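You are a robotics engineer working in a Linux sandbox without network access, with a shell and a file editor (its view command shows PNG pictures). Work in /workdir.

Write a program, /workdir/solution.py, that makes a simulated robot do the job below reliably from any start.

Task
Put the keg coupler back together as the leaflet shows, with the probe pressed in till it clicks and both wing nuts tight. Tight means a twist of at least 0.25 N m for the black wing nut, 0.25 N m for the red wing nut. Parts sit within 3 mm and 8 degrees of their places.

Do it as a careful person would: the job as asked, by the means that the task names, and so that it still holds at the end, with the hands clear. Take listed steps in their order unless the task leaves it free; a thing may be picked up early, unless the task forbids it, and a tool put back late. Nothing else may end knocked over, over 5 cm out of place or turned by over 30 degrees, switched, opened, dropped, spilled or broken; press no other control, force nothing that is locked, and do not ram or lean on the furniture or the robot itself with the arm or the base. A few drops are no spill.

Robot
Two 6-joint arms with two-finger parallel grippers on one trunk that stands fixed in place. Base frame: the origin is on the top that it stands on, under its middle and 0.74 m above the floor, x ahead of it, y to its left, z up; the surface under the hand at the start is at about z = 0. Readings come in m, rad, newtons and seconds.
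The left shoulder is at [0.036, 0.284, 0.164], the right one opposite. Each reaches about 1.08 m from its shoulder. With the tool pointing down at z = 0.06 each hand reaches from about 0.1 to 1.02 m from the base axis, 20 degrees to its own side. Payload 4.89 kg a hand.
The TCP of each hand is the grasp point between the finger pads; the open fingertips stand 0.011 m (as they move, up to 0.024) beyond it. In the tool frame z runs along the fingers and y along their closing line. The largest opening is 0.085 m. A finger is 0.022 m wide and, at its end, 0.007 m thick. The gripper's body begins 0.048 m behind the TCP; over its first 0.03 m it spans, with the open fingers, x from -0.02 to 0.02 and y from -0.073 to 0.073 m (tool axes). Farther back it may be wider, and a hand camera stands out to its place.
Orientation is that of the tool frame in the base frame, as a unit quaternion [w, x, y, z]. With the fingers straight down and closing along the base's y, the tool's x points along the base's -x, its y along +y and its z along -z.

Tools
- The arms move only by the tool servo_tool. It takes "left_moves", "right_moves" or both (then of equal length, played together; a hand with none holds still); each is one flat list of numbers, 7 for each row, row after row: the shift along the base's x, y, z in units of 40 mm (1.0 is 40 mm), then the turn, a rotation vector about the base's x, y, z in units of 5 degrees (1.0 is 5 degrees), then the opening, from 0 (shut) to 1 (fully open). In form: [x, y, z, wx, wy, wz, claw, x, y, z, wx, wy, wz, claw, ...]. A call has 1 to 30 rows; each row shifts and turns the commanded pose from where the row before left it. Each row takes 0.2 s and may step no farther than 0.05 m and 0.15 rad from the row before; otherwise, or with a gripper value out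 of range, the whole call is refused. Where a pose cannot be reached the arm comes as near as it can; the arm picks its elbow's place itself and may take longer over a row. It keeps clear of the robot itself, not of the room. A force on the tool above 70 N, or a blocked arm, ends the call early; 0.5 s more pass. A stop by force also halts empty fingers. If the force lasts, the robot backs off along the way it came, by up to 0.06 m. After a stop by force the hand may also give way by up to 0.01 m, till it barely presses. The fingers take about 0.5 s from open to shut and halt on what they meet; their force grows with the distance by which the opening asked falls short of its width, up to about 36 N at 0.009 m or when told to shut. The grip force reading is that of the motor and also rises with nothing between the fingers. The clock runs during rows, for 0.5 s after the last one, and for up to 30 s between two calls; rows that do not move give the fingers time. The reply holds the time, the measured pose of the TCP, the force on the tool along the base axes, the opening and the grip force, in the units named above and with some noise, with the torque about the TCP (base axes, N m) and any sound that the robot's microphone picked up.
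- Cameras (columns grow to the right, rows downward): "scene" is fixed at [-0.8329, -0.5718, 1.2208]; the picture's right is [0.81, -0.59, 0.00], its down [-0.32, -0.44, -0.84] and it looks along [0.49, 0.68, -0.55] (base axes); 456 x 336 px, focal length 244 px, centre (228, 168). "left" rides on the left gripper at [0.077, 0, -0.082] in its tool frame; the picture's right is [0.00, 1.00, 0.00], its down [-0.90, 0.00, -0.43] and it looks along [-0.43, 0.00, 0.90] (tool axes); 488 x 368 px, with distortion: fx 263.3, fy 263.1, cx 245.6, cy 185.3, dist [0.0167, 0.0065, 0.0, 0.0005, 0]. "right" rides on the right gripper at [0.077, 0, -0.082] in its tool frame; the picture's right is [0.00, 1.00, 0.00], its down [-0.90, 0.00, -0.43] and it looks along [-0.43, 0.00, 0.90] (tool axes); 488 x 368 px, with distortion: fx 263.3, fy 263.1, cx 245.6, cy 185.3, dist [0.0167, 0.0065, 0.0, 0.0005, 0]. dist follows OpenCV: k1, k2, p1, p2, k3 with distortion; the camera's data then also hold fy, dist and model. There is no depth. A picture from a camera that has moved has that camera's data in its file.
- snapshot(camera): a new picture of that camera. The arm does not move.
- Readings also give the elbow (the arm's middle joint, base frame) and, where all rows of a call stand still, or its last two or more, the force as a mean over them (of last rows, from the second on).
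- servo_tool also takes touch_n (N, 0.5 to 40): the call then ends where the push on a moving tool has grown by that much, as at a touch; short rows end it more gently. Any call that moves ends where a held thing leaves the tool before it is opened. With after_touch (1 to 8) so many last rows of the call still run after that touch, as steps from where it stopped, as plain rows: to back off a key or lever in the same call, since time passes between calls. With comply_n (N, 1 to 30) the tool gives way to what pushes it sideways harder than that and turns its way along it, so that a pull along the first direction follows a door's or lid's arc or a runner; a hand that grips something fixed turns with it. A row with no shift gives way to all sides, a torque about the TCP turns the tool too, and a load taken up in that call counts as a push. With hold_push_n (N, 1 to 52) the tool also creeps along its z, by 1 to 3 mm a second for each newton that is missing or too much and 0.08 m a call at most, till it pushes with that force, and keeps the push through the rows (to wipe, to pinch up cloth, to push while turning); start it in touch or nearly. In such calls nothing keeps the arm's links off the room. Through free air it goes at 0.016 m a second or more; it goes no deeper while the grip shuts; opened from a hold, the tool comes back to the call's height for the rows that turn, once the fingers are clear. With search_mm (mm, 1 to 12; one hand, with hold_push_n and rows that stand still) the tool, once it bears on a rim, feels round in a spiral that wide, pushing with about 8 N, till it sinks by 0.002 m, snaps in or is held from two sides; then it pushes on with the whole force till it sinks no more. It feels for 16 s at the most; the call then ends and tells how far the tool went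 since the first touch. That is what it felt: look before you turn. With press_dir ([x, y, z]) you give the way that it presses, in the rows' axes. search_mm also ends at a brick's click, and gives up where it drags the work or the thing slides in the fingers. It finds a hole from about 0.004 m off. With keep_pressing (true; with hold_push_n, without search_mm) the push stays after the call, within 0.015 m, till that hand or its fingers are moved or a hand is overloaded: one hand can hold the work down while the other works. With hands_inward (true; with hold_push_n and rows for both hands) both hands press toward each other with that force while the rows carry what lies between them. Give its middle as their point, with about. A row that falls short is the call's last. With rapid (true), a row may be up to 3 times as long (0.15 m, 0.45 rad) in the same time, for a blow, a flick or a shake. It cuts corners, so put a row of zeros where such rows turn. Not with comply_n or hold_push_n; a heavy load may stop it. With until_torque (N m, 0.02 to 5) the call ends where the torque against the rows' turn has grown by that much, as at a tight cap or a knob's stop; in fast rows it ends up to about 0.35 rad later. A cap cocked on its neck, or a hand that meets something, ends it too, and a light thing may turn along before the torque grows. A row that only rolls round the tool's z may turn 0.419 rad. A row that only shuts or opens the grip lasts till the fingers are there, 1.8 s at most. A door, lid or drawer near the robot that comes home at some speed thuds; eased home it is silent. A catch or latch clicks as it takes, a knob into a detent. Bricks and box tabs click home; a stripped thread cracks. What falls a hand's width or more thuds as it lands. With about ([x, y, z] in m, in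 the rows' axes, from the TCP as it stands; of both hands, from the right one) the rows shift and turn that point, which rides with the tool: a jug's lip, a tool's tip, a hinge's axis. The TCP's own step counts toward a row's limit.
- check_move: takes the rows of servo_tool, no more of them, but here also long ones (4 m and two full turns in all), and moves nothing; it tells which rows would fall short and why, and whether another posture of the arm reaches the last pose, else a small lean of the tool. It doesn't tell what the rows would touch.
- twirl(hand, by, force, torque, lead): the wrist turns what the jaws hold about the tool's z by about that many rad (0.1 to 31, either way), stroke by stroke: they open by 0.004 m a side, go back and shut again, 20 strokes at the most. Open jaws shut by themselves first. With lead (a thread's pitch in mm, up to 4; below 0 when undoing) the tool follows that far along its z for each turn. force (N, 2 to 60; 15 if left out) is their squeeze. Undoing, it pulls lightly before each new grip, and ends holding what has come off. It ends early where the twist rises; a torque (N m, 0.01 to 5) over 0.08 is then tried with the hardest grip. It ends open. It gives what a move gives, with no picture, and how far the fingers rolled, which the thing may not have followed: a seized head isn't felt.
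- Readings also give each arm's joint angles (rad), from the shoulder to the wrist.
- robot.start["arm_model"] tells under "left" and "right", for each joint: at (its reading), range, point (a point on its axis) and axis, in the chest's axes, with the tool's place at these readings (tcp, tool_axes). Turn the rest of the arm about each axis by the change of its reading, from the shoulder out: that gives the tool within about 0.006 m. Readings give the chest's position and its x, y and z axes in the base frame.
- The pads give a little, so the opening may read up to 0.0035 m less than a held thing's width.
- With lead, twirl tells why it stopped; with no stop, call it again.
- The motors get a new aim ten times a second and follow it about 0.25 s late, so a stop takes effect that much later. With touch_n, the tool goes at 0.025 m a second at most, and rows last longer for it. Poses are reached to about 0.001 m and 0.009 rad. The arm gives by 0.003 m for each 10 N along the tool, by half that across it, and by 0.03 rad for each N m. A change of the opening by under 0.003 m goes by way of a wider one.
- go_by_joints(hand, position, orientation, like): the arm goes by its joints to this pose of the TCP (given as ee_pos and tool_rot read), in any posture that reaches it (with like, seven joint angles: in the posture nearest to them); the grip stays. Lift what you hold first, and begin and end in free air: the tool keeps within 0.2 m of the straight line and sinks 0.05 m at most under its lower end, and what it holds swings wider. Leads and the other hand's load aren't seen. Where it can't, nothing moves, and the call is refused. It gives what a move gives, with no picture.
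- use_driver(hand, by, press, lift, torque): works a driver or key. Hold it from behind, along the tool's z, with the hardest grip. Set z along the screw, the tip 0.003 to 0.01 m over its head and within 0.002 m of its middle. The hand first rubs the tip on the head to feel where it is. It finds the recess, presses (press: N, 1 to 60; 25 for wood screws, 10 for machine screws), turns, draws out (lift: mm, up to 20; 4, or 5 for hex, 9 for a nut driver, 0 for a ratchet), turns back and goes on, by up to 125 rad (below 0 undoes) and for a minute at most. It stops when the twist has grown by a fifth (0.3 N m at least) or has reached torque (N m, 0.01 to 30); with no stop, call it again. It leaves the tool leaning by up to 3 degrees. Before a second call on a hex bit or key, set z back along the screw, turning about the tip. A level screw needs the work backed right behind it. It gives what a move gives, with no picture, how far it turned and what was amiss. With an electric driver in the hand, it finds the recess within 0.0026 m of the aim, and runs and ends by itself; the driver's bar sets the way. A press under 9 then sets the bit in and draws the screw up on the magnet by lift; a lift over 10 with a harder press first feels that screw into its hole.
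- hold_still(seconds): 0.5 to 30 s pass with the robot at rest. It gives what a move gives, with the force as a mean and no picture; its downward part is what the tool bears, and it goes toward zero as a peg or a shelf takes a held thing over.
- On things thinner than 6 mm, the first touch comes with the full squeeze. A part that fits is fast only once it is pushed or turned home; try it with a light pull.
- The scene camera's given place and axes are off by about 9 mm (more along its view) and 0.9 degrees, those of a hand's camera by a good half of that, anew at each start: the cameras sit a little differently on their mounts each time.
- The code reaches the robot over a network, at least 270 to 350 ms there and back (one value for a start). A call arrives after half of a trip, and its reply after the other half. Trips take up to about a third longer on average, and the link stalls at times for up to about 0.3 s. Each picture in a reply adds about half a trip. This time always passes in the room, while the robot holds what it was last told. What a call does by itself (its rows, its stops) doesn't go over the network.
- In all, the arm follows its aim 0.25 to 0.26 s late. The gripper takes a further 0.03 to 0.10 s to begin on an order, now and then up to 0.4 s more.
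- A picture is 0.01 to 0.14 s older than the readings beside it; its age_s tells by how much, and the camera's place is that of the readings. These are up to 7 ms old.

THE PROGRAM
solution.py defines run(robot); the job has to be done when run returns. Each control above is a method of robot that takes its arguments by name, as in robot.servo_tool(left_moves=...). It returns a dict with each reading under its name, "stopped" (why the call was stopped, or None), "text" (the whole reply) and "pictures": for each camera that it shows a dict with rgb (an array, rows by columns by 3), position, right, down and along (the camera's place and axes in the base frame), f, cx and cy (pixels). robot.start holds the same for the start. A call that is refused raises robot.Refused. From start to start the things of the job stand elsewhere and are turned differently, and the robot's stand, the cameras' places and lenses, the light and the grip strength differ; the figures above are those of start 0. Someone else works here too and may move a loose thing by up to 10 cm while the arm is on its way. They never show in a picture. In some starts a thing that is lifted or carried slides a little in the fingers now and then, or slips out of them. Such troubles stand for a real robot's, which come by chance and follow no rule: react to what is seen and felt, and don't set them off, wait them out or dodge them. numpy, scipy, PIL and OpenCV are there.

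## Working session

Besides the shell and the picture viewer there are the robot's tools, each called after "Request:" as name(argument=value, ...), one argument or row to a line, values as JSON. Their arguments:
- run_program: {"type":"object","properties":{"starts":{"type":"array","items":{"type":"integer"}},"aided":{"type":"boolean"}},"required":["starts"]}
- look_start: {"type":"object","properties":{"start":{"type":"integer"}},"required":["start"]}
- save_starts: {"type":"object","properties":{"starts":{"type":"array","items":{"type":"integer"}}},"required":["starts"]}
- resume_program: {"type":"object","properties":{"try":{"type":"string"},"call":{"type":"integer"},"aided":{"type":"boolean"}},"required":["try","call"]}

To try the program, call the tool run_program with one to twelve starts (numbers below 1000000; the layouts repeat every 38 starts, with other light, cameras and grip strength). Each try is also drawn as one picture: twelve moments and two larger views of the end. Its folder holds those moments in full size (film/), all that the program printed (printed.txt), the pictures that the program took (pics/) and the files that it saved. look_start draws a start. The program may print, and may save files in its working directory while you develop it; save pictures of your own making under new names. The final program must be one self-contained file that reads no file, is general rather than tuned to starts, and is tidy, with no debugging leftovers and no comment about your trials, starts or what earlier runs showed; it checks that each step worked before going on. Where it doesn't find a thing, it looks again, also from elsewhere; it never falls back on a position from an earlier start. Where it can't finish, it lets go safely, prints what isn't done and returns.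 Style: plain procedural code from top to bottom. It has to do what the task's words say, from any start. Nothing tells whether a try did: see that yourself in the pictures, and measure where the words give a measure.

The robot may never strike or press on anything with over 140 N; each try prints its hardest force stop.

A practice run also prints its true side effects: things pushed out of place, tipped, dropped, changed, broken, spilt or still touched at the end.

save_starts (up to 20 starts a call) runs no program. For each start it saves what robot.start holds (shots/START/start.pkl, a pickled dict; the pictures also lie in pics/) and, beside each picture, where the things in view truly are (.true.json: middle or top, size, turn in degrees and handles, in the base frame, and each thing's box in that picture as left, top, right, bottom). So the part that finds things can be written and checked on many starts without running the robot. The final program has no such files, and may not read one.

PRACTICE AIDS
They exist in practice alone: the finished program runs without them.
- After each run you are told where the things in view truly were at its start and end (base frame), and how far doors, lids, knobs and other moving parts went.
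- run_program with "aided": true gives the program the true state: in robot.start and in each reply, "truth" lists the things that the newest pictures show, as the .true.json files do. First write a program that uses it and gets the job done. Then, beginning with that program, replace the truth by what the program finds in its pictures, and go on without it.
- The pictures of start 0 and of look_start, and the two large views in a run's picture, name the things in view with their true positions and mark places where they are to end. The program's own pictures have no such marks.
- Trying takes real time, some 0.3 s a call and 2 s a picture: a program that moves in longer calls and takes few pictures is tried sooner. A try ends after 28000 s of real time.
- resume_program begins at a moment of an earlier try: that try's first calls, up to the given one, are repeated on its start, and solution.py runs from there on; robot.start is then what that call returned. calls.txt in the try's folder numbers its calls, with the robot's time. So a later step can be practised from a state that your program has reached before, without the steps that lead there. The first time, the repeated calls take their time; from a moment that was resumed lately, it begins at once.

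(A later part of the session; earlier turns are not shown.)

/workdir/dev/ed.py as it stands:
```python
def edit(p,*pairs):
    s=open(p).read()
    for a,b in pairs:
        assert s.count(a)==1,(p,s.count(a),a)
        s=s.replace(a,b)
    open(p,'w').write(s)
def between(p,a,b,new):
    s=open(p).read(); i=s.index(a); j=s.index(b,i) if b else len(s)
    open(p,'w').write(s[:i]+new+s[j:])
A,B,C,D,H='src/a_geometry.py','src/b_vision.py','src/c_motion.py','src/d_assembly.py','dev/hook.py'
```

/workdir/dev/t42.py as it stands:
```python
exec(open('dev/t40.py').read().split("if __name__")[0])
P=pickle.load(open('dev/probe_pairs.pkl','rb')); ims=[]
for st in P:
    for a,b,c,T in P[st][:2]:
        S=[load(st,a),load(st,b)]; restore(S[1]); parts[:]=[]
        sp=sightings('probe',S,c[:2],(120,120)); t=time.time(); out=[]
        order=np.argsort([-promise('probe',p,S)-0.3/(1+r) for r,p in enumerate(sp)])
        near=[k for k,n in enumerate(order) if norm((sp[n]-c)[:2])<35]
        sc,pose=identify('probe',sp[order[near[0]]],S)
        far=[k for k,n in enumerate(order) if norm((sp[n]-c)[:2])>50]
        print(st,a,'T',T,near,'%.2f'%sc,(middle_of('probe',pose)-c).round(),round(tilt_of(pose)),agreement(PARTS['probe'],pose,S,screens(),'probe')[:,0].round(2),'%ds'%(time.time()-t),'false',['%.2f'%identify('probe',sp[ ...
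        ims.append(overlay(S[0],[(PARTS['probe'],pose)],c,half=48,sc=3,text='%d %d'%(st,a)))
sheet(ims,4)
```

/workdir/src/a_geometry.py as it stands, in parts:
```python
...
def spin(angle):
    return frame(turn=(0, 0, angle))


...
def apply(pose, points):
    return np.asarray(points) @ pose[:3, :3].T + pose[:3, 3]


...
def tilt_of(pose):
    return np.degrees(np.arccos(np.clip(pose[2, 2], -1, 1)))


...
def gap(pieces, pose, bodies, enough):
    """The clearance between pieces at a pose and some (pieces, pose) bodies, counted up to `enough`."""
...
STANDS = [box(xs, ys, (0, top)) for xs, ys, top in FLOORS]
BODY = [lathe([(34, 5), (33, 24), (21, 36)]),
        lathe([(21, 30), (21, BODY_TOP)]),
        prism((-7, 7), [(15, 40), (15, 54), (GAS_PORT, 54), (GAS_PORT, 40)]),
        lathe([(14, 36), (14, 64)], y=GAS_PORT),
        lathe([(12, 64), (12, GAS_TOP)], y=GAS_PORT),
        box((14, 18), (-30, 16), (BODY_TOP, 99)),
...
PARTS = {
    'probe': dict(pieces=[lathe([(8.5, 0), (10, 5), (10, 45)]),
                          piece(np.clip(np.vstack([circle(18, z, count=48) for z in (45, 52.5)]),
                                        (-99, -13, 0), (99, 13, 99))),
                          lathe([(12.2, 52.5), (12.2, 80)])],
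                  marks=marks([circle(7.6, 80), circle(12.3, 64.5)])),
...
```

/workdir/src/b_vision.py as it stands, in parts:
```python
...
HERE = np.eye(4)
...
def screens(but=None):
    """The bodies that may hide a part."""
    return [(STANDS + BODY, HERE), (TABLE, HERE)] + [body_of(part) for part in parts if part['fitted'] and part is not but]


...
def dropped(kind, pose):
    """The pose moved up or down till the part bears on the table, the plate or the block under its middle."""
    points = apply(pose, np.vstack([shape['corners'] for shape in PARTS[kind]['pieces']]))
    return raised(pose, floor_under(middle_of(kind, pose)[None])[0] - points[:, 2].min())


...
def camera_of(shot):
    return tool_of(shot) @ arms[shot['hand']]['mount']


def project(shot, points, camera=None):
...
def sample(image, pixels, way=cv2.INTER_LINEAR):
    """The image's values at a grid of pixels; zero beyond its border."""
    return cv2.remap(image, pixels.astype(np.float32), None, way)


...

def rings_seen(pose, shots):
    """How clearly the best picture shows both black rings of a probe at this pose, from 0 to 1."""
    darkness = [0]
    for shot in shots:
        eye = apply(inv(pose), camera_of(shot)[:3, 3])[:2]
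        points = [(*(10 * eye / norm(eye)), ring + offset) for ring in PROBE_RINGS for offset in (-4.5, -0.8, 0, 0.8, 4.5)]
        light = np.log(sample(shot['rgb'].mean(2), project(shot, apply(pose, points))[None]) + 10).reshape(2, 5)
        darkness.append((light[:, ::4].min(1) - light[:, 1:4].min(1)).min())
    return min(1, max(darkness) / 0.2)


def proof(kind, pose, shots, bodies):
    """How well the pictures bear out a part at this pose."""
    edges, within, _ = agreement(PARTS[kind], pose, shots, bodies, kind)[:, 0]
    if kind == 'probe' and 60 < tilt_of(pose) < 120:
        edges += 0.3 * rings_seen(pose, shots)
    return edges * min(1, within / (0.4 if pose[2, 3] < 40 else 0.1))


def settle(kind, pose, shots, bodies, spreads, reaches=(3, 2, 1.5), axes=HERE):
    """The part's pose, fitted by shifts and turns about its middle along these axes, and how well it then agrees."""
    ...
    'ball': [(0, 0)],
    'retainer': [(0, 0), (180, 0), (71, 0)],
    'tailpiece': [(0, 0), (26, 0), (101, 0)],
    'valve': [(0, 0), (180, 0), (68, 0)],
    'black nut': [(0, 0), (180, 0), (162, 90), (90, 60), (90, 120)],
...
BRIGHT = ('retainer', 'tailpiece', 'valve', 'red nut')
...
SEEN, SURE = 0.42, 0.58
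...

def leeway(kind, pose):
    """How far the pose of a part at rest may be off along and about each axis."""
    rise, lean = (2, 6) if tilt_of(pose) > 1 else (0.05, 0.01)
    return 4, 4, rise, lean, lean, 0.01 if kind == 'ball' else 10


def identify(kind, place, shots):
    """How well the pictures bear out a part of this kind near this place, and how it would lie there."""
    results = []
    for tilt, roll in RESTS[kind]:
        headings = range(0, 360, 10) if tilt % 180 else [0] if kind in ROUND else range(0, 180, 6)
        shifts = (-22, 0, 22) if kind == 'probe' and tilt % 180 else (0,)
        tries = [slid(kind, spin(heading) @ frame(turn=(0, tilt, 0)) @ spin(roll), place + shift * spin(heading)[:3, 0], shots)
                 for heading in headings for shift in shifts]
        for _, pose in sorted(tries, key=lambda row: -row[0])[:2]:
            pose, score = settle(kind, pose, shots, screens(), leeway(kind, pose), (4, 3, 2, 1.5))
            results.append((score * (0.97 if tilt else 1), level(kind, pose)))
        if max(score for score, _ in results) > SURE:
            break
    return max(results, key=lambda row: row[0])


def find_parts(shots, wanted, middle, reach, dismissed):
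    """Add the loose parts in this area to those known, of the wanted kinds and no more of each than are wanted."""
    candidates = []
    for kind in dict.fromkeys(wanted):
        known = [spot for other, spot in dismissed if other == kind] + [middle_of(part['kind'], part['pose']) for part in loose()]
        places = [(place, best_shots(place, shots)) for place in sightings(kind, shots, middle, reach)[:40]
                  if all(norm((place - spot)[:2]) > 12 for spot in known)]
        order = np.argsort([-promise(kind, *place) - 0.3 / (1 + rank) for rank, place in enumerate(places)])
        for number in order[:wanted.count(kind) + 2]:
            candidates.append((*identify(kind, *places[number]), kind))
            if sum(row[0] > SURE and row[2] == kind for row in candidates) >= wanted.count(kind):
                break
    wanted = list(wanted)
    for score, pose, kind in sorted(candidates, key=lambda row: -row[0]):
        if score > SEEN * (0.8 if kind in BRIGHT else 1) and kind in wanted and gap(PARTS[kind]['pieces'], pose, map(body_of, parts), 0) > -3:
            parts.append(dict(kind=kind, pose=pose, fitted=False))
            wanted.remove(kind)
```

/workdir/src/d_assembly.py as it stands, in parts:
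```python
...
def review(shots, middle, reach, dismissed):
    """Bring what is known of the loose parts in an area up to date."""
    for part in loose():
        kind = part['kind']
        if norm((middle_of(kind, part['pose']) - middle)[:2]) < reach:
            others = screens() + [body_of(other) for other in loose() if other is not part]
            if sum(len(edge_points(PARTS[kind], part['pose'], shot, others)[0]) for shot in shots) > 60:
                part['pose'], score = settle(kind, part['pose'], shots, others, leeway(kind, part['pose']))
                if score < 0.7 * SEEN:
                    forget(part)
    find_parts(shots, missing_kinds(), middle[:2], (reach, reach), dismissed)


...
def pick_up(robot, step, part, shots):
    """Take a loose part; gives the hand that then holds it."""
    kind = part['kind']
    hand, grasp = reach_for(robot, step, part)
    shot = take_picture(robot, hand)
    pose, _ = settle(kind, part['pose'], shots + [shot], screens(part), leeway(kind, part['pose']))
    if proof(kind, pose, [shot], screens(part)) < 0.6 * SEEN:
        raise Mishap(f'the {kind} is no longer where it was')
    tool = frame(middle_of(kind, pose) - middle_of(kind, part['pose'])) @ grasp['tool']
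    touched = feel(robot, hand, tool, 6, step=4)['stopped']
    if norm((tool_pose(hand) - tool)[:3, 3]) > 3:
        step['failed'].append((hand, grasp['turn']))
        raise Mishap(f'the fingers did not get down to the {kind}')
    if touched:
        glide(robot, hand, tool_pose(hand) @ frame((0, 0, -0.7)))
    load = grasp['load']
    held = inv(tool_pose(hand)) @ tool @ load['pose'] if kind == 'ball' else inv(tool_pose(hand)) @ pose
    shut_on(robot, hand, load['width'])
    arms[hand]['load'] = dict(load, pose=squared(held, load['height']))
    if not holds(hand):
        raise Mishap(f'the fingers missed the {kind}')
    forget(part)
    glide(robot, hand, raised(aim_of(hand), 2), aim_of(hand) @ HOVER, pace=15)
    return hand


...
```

```bash
cd /workdir && cat > /tmp/e1.py <<'E'
exec(open('dev/ed.py').read())
between(B,"def rings_seen(","def proof(",'''def rings_seen(pose, shots):
    """How clearly the pictures show both black rings of a probe at this pose, from 0 to 1."""
    darkness = []
    for shot in shots:
        x, y, _ = apply(inv(pose), camera_of(shot)[:3, 3])
        points = [apply(spin(np.degrees(np.arctan2(y, x)) + angle), (10, 0, ring + offset))
                  for ring in PROBE_RINGS for offset in (-4.5, -0.7, 0.7, 4.5) for angle in (-30, 0, 30)]
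        light = np.log(sample(shot['rgb'].mean(2), project(shot, apply(pose, points))[None]) + 10).reshape(2, 4, 3)
        darkness.append(np.median(light[:, ::3].min(1) - light[:, 1:3].min(1), axis=1).min())
    return np.clip(np.array(darkness) / 0.2, 0, 1).mean()


''')
between(B,"def leeway(","def identify(",'''def refit(kind, pose, shots, bodies, reaches=(3, 2, 1.5)):
    """A resting part's pose and proof, fitted by sliding it; a lying one may also lean where that fits clearly better."""
    turn = 0.01 if kind == 'ball' else 10
    flat = settle(kind, pose, shots, bodies, (4, 4, 0.02, 0.01, 0.01, turn), reaches)
    if tilt_of(pose) > 1:
        leaning = settle(kind, flat[0], shots, bodies, (4, 4, 2, 6, 6, turn), reaches)
        if leaning[1] > flat[1] + 0.04 and (leaning[0] - dropped(kind, leaning[0]))[2, 3] > -1.5:
            return leaning
    return flat


''')
edit(B,("settle(kind, pose, shots, screens(), leeway(kind, pose), (4, 3, 2, 1.5))","refit(kind, pose, shots, screens(), (4, 3, 2, 1.5))"),
("(180, 0), (71, 0)]","(180, 0), (73, 0)]"),("(26, 0), (101, 0)]","(23, 0), (101, 0)]"),("(180, 0), (68, 0)]","(180, 0), (70, 0)]"),
("order[:wanted.count(kind) + 2]","order[:wanted.count(kind) + (7 if kind == 'probe' else 2)]"))
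edit(D,("settle(kind, part['pose'], shots, others, leeway(kind, part['pose']))","refit(kind, part['pose'], shots, others)"),
("settle(kind, part['pose'], shots + [shot], screens(part), leeway(kind, part['pose']))","refit(kind, part['pose'], shots + [shot], screens(part))"))
E
python /tmp/e1.py; grep -n leeway src/*.py; sed -i "s/far\[:2\]/far[:3]/" dev/t42.py; timeout 570 python dev/t42.py
```

```text
9 26 T 86 [0, 1, 2] 0.65 [ 0. -1. -0.] 86 [0.37 0.62 0.05] 7s false ['0.18', '0.18', '0.08']
9 40 T 86 [0, 1, 2] 0.68 [ 0. -1. -0.] 86 [0.4  0.62 0.01] 5s false ['0.08', '0.07', '0.06']
11 26 T 80 [0, 1, 6] 0.73 [ 0. -0.  0.] 82 [0.45 0.45 0.23] 10s false ['0.12', '0.16', '0.09']
11 28 T 80 [1, 3, 5] 0.66 [ 0. -0. -0.] 82 [0.38 0.46 0.01] 8s false ['0.20', '0.28', '0.16']
10 25 T 80 [4, 7, 9, 10, 13] 0.61 [-1. -0.  1.] 80 [0.33 0.67 0.08] 14s false ['0.18', '0.42', '0.09']
10 39 T 80 [3, 5, 8, 9, 16] 0.59 [ 2.  1. -3.] 86 [0.31 0.58 0.07] 11s false ['0.17', '0.25', '0.25']
13 26 T 80 [5, 7, 12] 0.57 [ 0. -0.  1.] 80 [0.44 0.51 0.  ] 10s false ['0.31', '0.50', '0.22']
13 40 T 80 [0, 7, 15] 0.59 [ 1. -0. -1.] 84 [0.46 0.49 0.  ] 8s false ['0.26', '0.27', '0.24']
15 23 T 86 [0, 2, 3] 0.74 [ 1. -0. -1.] 86 [0.46 0.49 0.05] 6s false ['0.32', '0.21', '0.12']
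15 25 T 86 [0, 2, 5] 0.69 [ 1.  0. -0.] 86 [0.41 0.57 0.06] 7s false ['0.49', '0.49', '0.20']
16 48 T 80 [0, 2] 0.56 [ 5.  1. -3.] 86 [0.27 0.58 0.41] 9s false ['0.08', '0.11', '0.12']
16 74 T 80 [0, 1, 3, 5] 0.57 [-0. -0.  1.] 80 [0.32 0.53 0.02] 10s false ['0.09', '0.09', '0.17']
```

```bash
cd /workdir && cat > /tmp/e1.py <<'E'
exec(open('dev/ed.py').read())
edit(B,("edges += 0.3 * rings_seen(pose, shots)","edges += 0.37 * rings_seen(pose, shots) - 0.1"),
("""        if score > SEEN * (0.8 if kind in BRIGHT else 1) and kind in wanted and gap(PARTS[kind]['pieces'], pose, map(body_of, parts), 0) > -3:
""","""        room = gap(PARTS[kind]['pieces'], pose, [(STANDS + BODY, HERE), *map(body_of, parts)], 0)
        if score > SEEN * (0.8 if kind in BRIGHT else 1) and kind in wanted and room > -4:
"""))
E
python /tmp/e1.py; tail -n 18 runs/030_start15/log.txt | cut -c1-170; grep -B5 -A3 "tumble failed" runs/030_start16/log.txt runs/030_start10/log.txt -h | cut -c1-200;  grep -B3 "tumble failed" runs/030_start15/log.txt | cut -c1-170; grep -h -A4 "nudge" runs/030_start{2,12}/log.txt | cut -c1-150
```

```text
 339 MISHAP in reach_for : no hand could get at the red nut where it lay s24
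 339 tumble failed red nut no hand could get at the red nut where it lay
1212 MISHAP in locate : the probe is nowhere to be seen s90
2055 MISHAP in locate : the probe is nowhere to be seen s156
2590 locate probe s200 0.47 mid [  91.7 -191.9   11.8] T88 Y35 err [ 0.8 -0.5 -1.2] true T86 Y-145 known 8 real 4315
2614 reach_for right yaw -55 pitch 0 open 36 held [-0.  -0.  14.1]
2627 pick_up w24.3 g26 held [68.9 -0.  14.5]
2627 MISHAP in put_in : the probe has to be taken in another grip s201
2642 servo [3]  asked foot [ 104.3 -235.2    4.4] F[-1. -1.  0.] T0.01 w24.3 []
2646 set_down mid [ 104.4 -219.8   41.3] T23 Y179 err [ 13.5 -28.4  28.3] true T86 Y-145
2777 locate probe s213 0.48 mid [ 104.7 -192.2   11.8] T88 Y180 err [-0.1  1.2 -1.2] true T86 Y0 known 8 real 4566
2777 nudge mid [ 104.7 -192.2   11.8] T88 Y180 err [-0.1  1.2 -1.2] true T86 Y0 [array([ 84., 350., 370.,  -0.,  -0.,  -0.]), array([ 103., -206.,  120.,   -0.,   -0.,   
2777 MISHAP in reach_for : no hand could get at the probe where it lay s213
2839 locate probe s217 0.48 mid [ 104.7 -192.6   12.6] T89 Y179 err [-0.1  0.7 -0.4] true T86 Y0 known 8 real 4696
2874 nudge mid [  85.4 -227.4   12.6] T89 Y179 err [-19.4 -34.   -0.4] true T86 Y0 [array([ 84., 350., 370.,  -0.,  -0.,  -0.]), array([ 105., -172.,   67.,   -0.,  -15.,
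2874 MISHAP in reach_for : no hand could get at the probe where it lay s217
2891 locate probe s219 0.46 mid [  96.8 -203.5   11.6] T86 Y-175 err [-0.   0.9 -1.4] true T86 Y5 known 8 real 4766
2908 END real 4784 0
 309 locate red nut s24 0.71 mid [123.7  15.9  12. ] T0 Y64 err [-0.  -0.1  0. ] true T0 Y-115 known 7 real 413
 330 reach_for left yaw 64 pitch -28 open 46 held [ 3.5  0.  17.4]
 344 pick_up w34.0 g26 held [ 8.6  0.  28.4]
 348 servo [] the held thing left the tool foot [108.6  -3.  119.9] F[-1. -0. -0.] T0.01 w24.6 ['heard: thud']
 348 MISHAP in set_down : the left hand stopped: stopped in row 14 (left hand): the held thing left the tool; the commanded pose is now the measured one s25
 348 tumble failed red nut the left hand stopped: stopped in row 14 (left hand): the held thing left the tool; the commanded pose is now the measured one
1270 MISHAP in locate : the probe is nowhere to be seen s91
2163 MISHAP in locate : the probe is nowhere to be seen s157
2920 END real 4766 0
--
 158 pick_up w23.2 g19 held [35.9 -0.  74.6]
 171 TUMBLED probe [  45. -190.   75.]
 185 locate retainer s18 0.74 mid [ -22.7 -131.1    7.5] T0 Y0 err [ 0.5  0.3 -0.5] true T0 Y-81 known 7 real 288
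 225 nudge mid [ -62.4 -131.     7.5] T0 Y0 err [-39.3   0.4  -0.5] true T0 Y-81 [array([ 84., 300., 370.,  -0.,  -0.,   0.]), array([ -31., -152.,   63.,   30.,    0.,   90.])]
 225 MISHAP in reach_for : no hand could get at the retainer where it lay s18
 225 tumble failed retainer no hand could get at the retainer where it lay
 241 locate valve s20 0.77 mid [-94.5 201.8  10.5] T0 Y0 err [-0.1  0.2 -0.5] true T0 Y91 known 7 real 364
 264 reach_for left yaw 30 pitch -28 open 33 held [ 0.   0.  19.8]
 276 pick_up w19.8 g19 held [ 9.3  0.  36.5]
 305 locate red nut s24 0.75 mid [  62.8 -104.7   12. ] T0 Y171 err [0.  0.6 0. ] true T0 Y-8 known 7 real 393
 339 nudge mid [  22.9 -104.5   12. ] T0 Y171 err [-40.    0.9   0. ] true T0 Y-8 [array([ 85., 350., 370.,  -0.,  -0.,  -0.]), array([  73., -104.,   66.,    0.,   -0., 
 339 MISHAP in reach_for : no hand could get at the red nut where it lay s24
 339 tumble failed red nut no hand could get at the red nut where it lay
1163 nudge mid [  70.  -310.9   18.5] T0 Y0 err [ 6.4 39.4  0.5] true T0 Y-21 [array([ 85., 350., 370.,   0.,  -0.,  -0.]), array([  64., -343.,   66.
1163 MISHAP in reach_for : no hand could get at the tailpiece where it lay s85
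1175 seen_on_seat s87 ok 0.71 foot 115.1 mid [  0.    0.  122.6] T0 Y-0 err [ 0.2  0.3 -0.4] true T0 Y-179
1185 locate tailpiece s89 0.62 mid [  66.2 -321.7   18.5] T0 Y0 err [-0.4 -0.4  0.5] true T0 Y-14 known 8 real 1775
1193 reach_for right yaw 0 pitch 0 open 22 held [ 0.   0.  17.5]
--
 707 nudge mid [68.7  4.5 23.5] T0 Y0 err [19.9 34.9  0.5] true T0 Y64 [array([ 71., -33.,  68.,  15.,  26., -30.]), array([ 185., -331.,  370.,   -0.
 707 MISHAP in reach_for : no hand could get at the tailpiece where it lay s45
 719 seen_on_seat s47 ok 0.73 foot 115.1 mid [  0.    0.  122.6] T0 Y-0 err [ 0.2  0.4 -0.4] true T0 Y161
 730 locate tailpiece s49 0.69 mid [ 80.4 270.9  18.5] T0 Y0 err [-0.2  0.2  0.5] true T0 Y155 known 8 real 978
 738 reach_for left yaw 0 pitch 0 open 22 held [-0.   0.  17.5]
```

```bash
cd /workdir && ls && cat b.sh && wc -l src/*.py
```

```text
__pycache__
b.sh
dev
pics
runs
shots
solution.py
src
start0
v
#!/bin/bash
cd /workdir; cat src/[a-z]_*.py dev/hook.py "$@" > solution.py && python -c "import solution"
  236 src/a_geometry.py
  489 src/b_vision.py
  284 src/c_motion.py
  727 src/d_assembly.py
 1736 total
```

```bash
cd /workdir && cat src/a_geometry.py
```

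```text
"""Put the keg coupler back together as its leaflet shows.

Lengths are in mm and angles in degrees. Poses are 4 x 4 matrices in the coupler's frame: its origin lies on the
table under the main bore, y points to the gas port and z up. Each arm finds that frame with its own camera.
"""
import heapq
import itertools
from contextlib import suppress
from functools import lru_cache

import cv2
import numpy as np
from numpy.linalg import inv, norm
from scipy.spatial import ConvexHull
from scipy.spatial.transform import Rotation


# ---------------------------------------------------------------- poses and convex shapes

def frame(place=(0, 0, 0), turn=(0, 0, 0)):
    """The pose with this origin and this rotation vector."""
    pose = np.eye(4)
    pose[:3, :3] = Rotation.from_rotvec(turn, degrees=True).as_matrix()
    pose[:3, 3] = place
    return pose


def spin(angle):
    return frame(turn=(0, 0, angle))


def raised(pose, height):
    return frame((0, 0, height)) @ pose


def placed(pose, place):
    """The same orientation at another place."""
    pose = pose.copy()
    pose[:3, 3] = place
    return pose


def apply(pose, points):
    return np.asarray(points) @ pose[:3, :3].T + pose[:3, 3]


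def turn_between(first, second):
    return Rotation.from_matrix(second[:3, :3] @ first[:3, :3].T).as_rotvec(degrees=True)


def tilt_of(pose):
    return np.degrees(np.arccos(np.clip(pose[2, 2], -1, 1)))


def heading_of(pose):
    return np.degrees(np.arctan2(pose[1, 0], pose[0, 0]))


def along_edge(start, end, spacing):
    count = int(np.ceil(norm(end - start) / spacing))
    return start + np.outer((np.arange(count) + 0.5) / count, end - start)


def piece(corners, spacing=3.0):
    """A convex shape: its planes, and points on its edges with the edge's way and the normals of its two faces."""
    corners = np.array(corners, float)
    hull = ConvexHull(corners)
    normals = hull.equations[:, :3]
    edges = []
    for face, neighbours in enumerate(hull.neighbors):
        for k, other in enumerate(neighbours):
            if face < other and normals[face] @ normals[other] < 0.9999:
                start, end = corners[np.delete(hull.simplices[face], k)]
                way = (end - start) / norm(end - start)
                edges += [(point, way, normals[face], normals[other]) for point in along_edge(start, end, spacing)]
    edges = np.array(edges)
    corners = corners[hull.vertices]
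    middle = (corners.min(0) + corners.max(0)) / 2
    return dict(planes=np.unique(hull.equations.round(5), axis=0), edges=edges, corners=corners,
                points=np.vstack([corners, edges[:, 0]]), middle=middle, radius=norm(corners - middle, axis=1).max())


def box(xs, ys, zs, spacing=3.0):
    return piece(list(itertools.product(xs, ys, zs)), spacing)


def circle(radius, z, x=0, y=0, count=24):
    angles = np.arange(count) * 2 * np.pi / count
    radius = radius * 2 / (1 + np.cos(np.pi / count))
    return np.c_[x + radius * np.cos(angles), y + radius * np.sin(angles), np.full(count, z)]


def rectangle(xs, ys, z):
    return np.array([(xs[0], ys[0], z), (xs[1], ys[0], z), (xs[1], ys[1], z), (xs[0], ys[1], z)], float)


def lathe(profile, x=0, y=0, spacing=3.0):
    """A round piece from its (radius, height) pairs."""
    return piece(np.vstack([circle(radius, z, x, y) for radius, z in profile]), spacing)


def prism(xs, section, spacing=3.0):
    """A piece with this (y, z) section between two values of x."""
    return piece([(x, y, z) for x in xs for y, z in section], spacing)


def marks(loops, spacing=3.0):
    """Points and ways along closed lines that can be seen on a surface."""
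    rows = [(point, (end - start) / norm(end - start))
            for loop in loops for start, end in zip(loop, np.roll(loop, -1, axis=0))
            for point in along_edge(start, end, spacing)]
    return np.array(rows).reshape(-1, 2, 3)


def outside(shape, points):
    """How far the points lie outside a piece, at least."""
    return (points @ shape['planes'][:, :3].T + shape['planes'][:, 3]).max(1)


def gap(pieces, pose, bodies, enough):
    """The clearance between pieces at a pose and some (pieces, pose) bodies, counted up to `enough`."""
    middles = np.array([shape['middle'] for shape in pieces])
    radii = np.array([shape['radius'] for shape in pieces])
    least = enough
    for others, other_pose in bodies:
        there = inv(other_pose) @ pose
        back, near = inv(there), apply(there, middles)
        for other in others:
            for k in np.flatnonzero(outside(other, near) - radii < least):
                least = min(least, outside(other, apply(there, pieces[k]['points'])).min(),
                            outside(pieces[k], apply(back, other['points'])).min())
                if least < 0:
                    return least
    return least


def hidden(points, eye, bodies):
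    """Which of the points the bodies hide from an eye."""
    result = np.zeros(len(points), bool)
    for pieces, pose in bodies:
        local = inv(pose)
        start = apply(local, eye)
        rays = apply(local, points) - start
        lengths = norm(rays, axis=1)
        for shape in pieces:
            offset = shape['middle'] - start
            near = np.flatnonzero(offset @ offset - (rays @ offset / lengths) ** 2 < shape['radius'] ** 2)
            height = shape['planes'][:, :3] @ start + shape['planes'][:, 3] + 0.1
            slope = rays[near] @ shape['planes'][:, :3].T + 1e-9
            enter = np.where(slope < 0, -height / slope, 0).max(1, initial=0)
            leave = np.where(slope > 0, -height / slope, 1).min(1, initial=1)
            result[near] |= enter < leave
    return result


# ---------------------------------------------------------------- the coupler, its parts and the hand

GAS_PORT = 72.0
GAS_TOP = 81.5
BODY_TOP = 91.0
PROBE_TOP = 125.8
PROBE_RINGS = (13.2, 33.2)

FLOORS = [((-50, 50), (-69.5, 100), 5), ((-22, 22), (152, 267), 20), ((-22, 22), (-355, -145), 20)]
BLOCK_HOLES = [(187, 3.6), (233, 5.4), (-181, 10.5), (-230, 3.9), (-275, 7.2), (-320, 3.6)]
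LABEL = ((-38, -22.2), (55, 88.8))
TABLE = [box((-900, 900), (-900, 900), (-30, 0), spacing=900)]
STANDS = [box(xs, ys, (0, top)) for xs, ys, top in FLOORS]
BODY = [lathe([(34, 5), (33, 24), (21, 36)]),
        lathe([(21, 30), (21, BODY_TOP)]),
        prism((-7, 7), [(15, 40), (15, 54), (GAS_PORT, 54), (GAS_PORT, 40)]),
        lathe([(14, 36), (14, 64)], y=GAS_PORT),
        lathe([(12, 64), (12, GAS_TOP)], y=GAS_PORT),
        box((14, 18), (-30, 16), (BODY_TOP, 99)),
        box((-18, -14), (-30, 16), (BODY_TOP, 99)),
        box((-19, 19), (-34, -24), (84, BODY_TOP)),
        prism((-11, 11), [(-34, 95), (-34, 80), (-112, 48), (-118, 61)])]
STATION = dict(pieces=[], marks=marks(
    [rectangle(xs, ys, top) for xs, ys, top in FLOORS] + [rectangle(*LABEL, 5.2)]
    + [circle(radius, 20, y=y, count=16) for y, radius in BLOCK_HOLES]
    + [circle(12, GAS_TOP, y=GAS_PORT), circle(5.7, GAS_TOP, y=GAS_PORT), circle(10.5, BODY_TOP)], spacing=5))

WING = [(16, 3), (29, 10), (29, 24), (16, 19)]
NUT = dict(pieces=[lathe([(17, 0), (17, 19)])]
           + [piece([(side * x, y, z) for x, z in WING for y in (-2.5, 2.5)]) for side in (1, -1)],
           marks=marks([circle(6.2, 19), circle(12.5, 0)]))
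PARTS = {
    'probe': dict(pieces=[lathe([(8.5, 0), (10, 5), (10, 45)]),
                          piece(np.clip(np.vstack([circle(18, z, count=48) for z in (45, 52.5)]),
                                        (-99, -13, 0), (99, 13, 99))),
                          lathe([(12.2, 52.5), (12.2, 80)])],
                  marks=marks([circle(7.6, 80), circle(12.3, 64.5)])),
    'ball': dict(pieces=[lathe([(6 * np.sin(a), 6 - 6 * np.cos(a)) for a in np.linspace(0.15, np.pi - 0.15, 11)])],
                 marks=marks([])),
    'retainer': dict(pieces=[lathe([(6.7, 0), (6.7, 11)]), lathe([(10.5, 11), (10.5, 15)])],
                     marks=marks([circle(3.6, 15)])),
    'tailpiece': dict(pieces=[lathe([(3.2, 0), (3.2, 3.5)]), lathe([(10.5, 3.5), (10.5, 6.5)]),
                              lathe([(5.2, 6.5), (5.2, 34), (4.3, 37)])],
                      marks=marks([circle(3.2, 37)])),
    'valve': dict(pieces=[lathe([(3.3, 0), (4.9, 8), (4.9, 16)]), lathe([(10.5, 16), (10.5, 21)])],
                  marks=marks([circle(3.5, 21)])),
    'black nut': NUT,
    'red nut': NUT,
}

DOWN = frame(turn=(0, 180, 0))
CAMERA = frame((77, 0, -82), (0, -25.5, 0)) @ spin(90)
PALM = [box((-21, 21), (-38, 38), (-90, -48), spacing=6), lathe([(39, -80), (39, -200)], spacing=8),
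        lathe([(45, -170), (70, -200), (70, -300)], spacing=20),
        box((-58, -30), (-19, 19), (-118, -78), spacing=6), box((30, 102), (-24, 24), (-122, -78), spacing=6)]
# The mast between the robot's arms, in the base frame.
MAST = [lathe([(49, 0), (49, 40)], spacing=6), box((-35, 35), (-32, 32), (40, 80), spacing=6),
        box((-70, 72), (-27, 27), (80, 102), spacing=6), lathe([(15, 100), (15, 700)], spacing=12)]
# The foot, shoulder and upper arm of the right arm at rest, from its foot.
SHOULDER = [lathe([(76, 0), (62, 60), (62, 240)], spacing=10),
            piece([(x, y, z + 163) for x, z, _ in circle(64, 0, count=12) for y in (0, 205)], spacing=10),
            piece(np.vstack([circle(56, 163, y=138, count=12), circle(56, 640, x=-80, y=138, count=12)]), spacing=15)]


def fingertip(width):
    """How far the fingertips stand beyond the tool's point at this opening."""
    return np.sqrt(57.5 ** 2 - (width / 2 - 5.7) ** 2) - 33


@lru_cache(maxsize=None)
def fingers(*widths):
    """The room that both fingers take as they go through these openings."""
    def sections(width):
        face, tip = width / 2, fingertip(width)
        knuckle = [(face + 32, tip - 45), (face + 32, tip - 56), (face + 2, tip - 46)]
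        return [[(face, tip), (face + 7.5, tip), (face + 13, tip - 6), (face + 13, tip - 38), (face, tip - 38)],
                [(face + 13, tip - 30), (face + 2, tip - 38)] + knuckle,
                [(64 + width / 10, -66 - width / 4), (64 + width / 10, -92), (10, -85)] + knuckle,
                [(face + 14, tip - 46), (face + 8, tip - 38), (face + 1, tip - 44), (7, -85), (25, -90)]]
    return [prism((-half, half), [(side * y, z) for width in widths for y, z in sections(width)[k]])
            for side in (1, -1) for k, half in enumerate((11, 14, 15, 20))]
```

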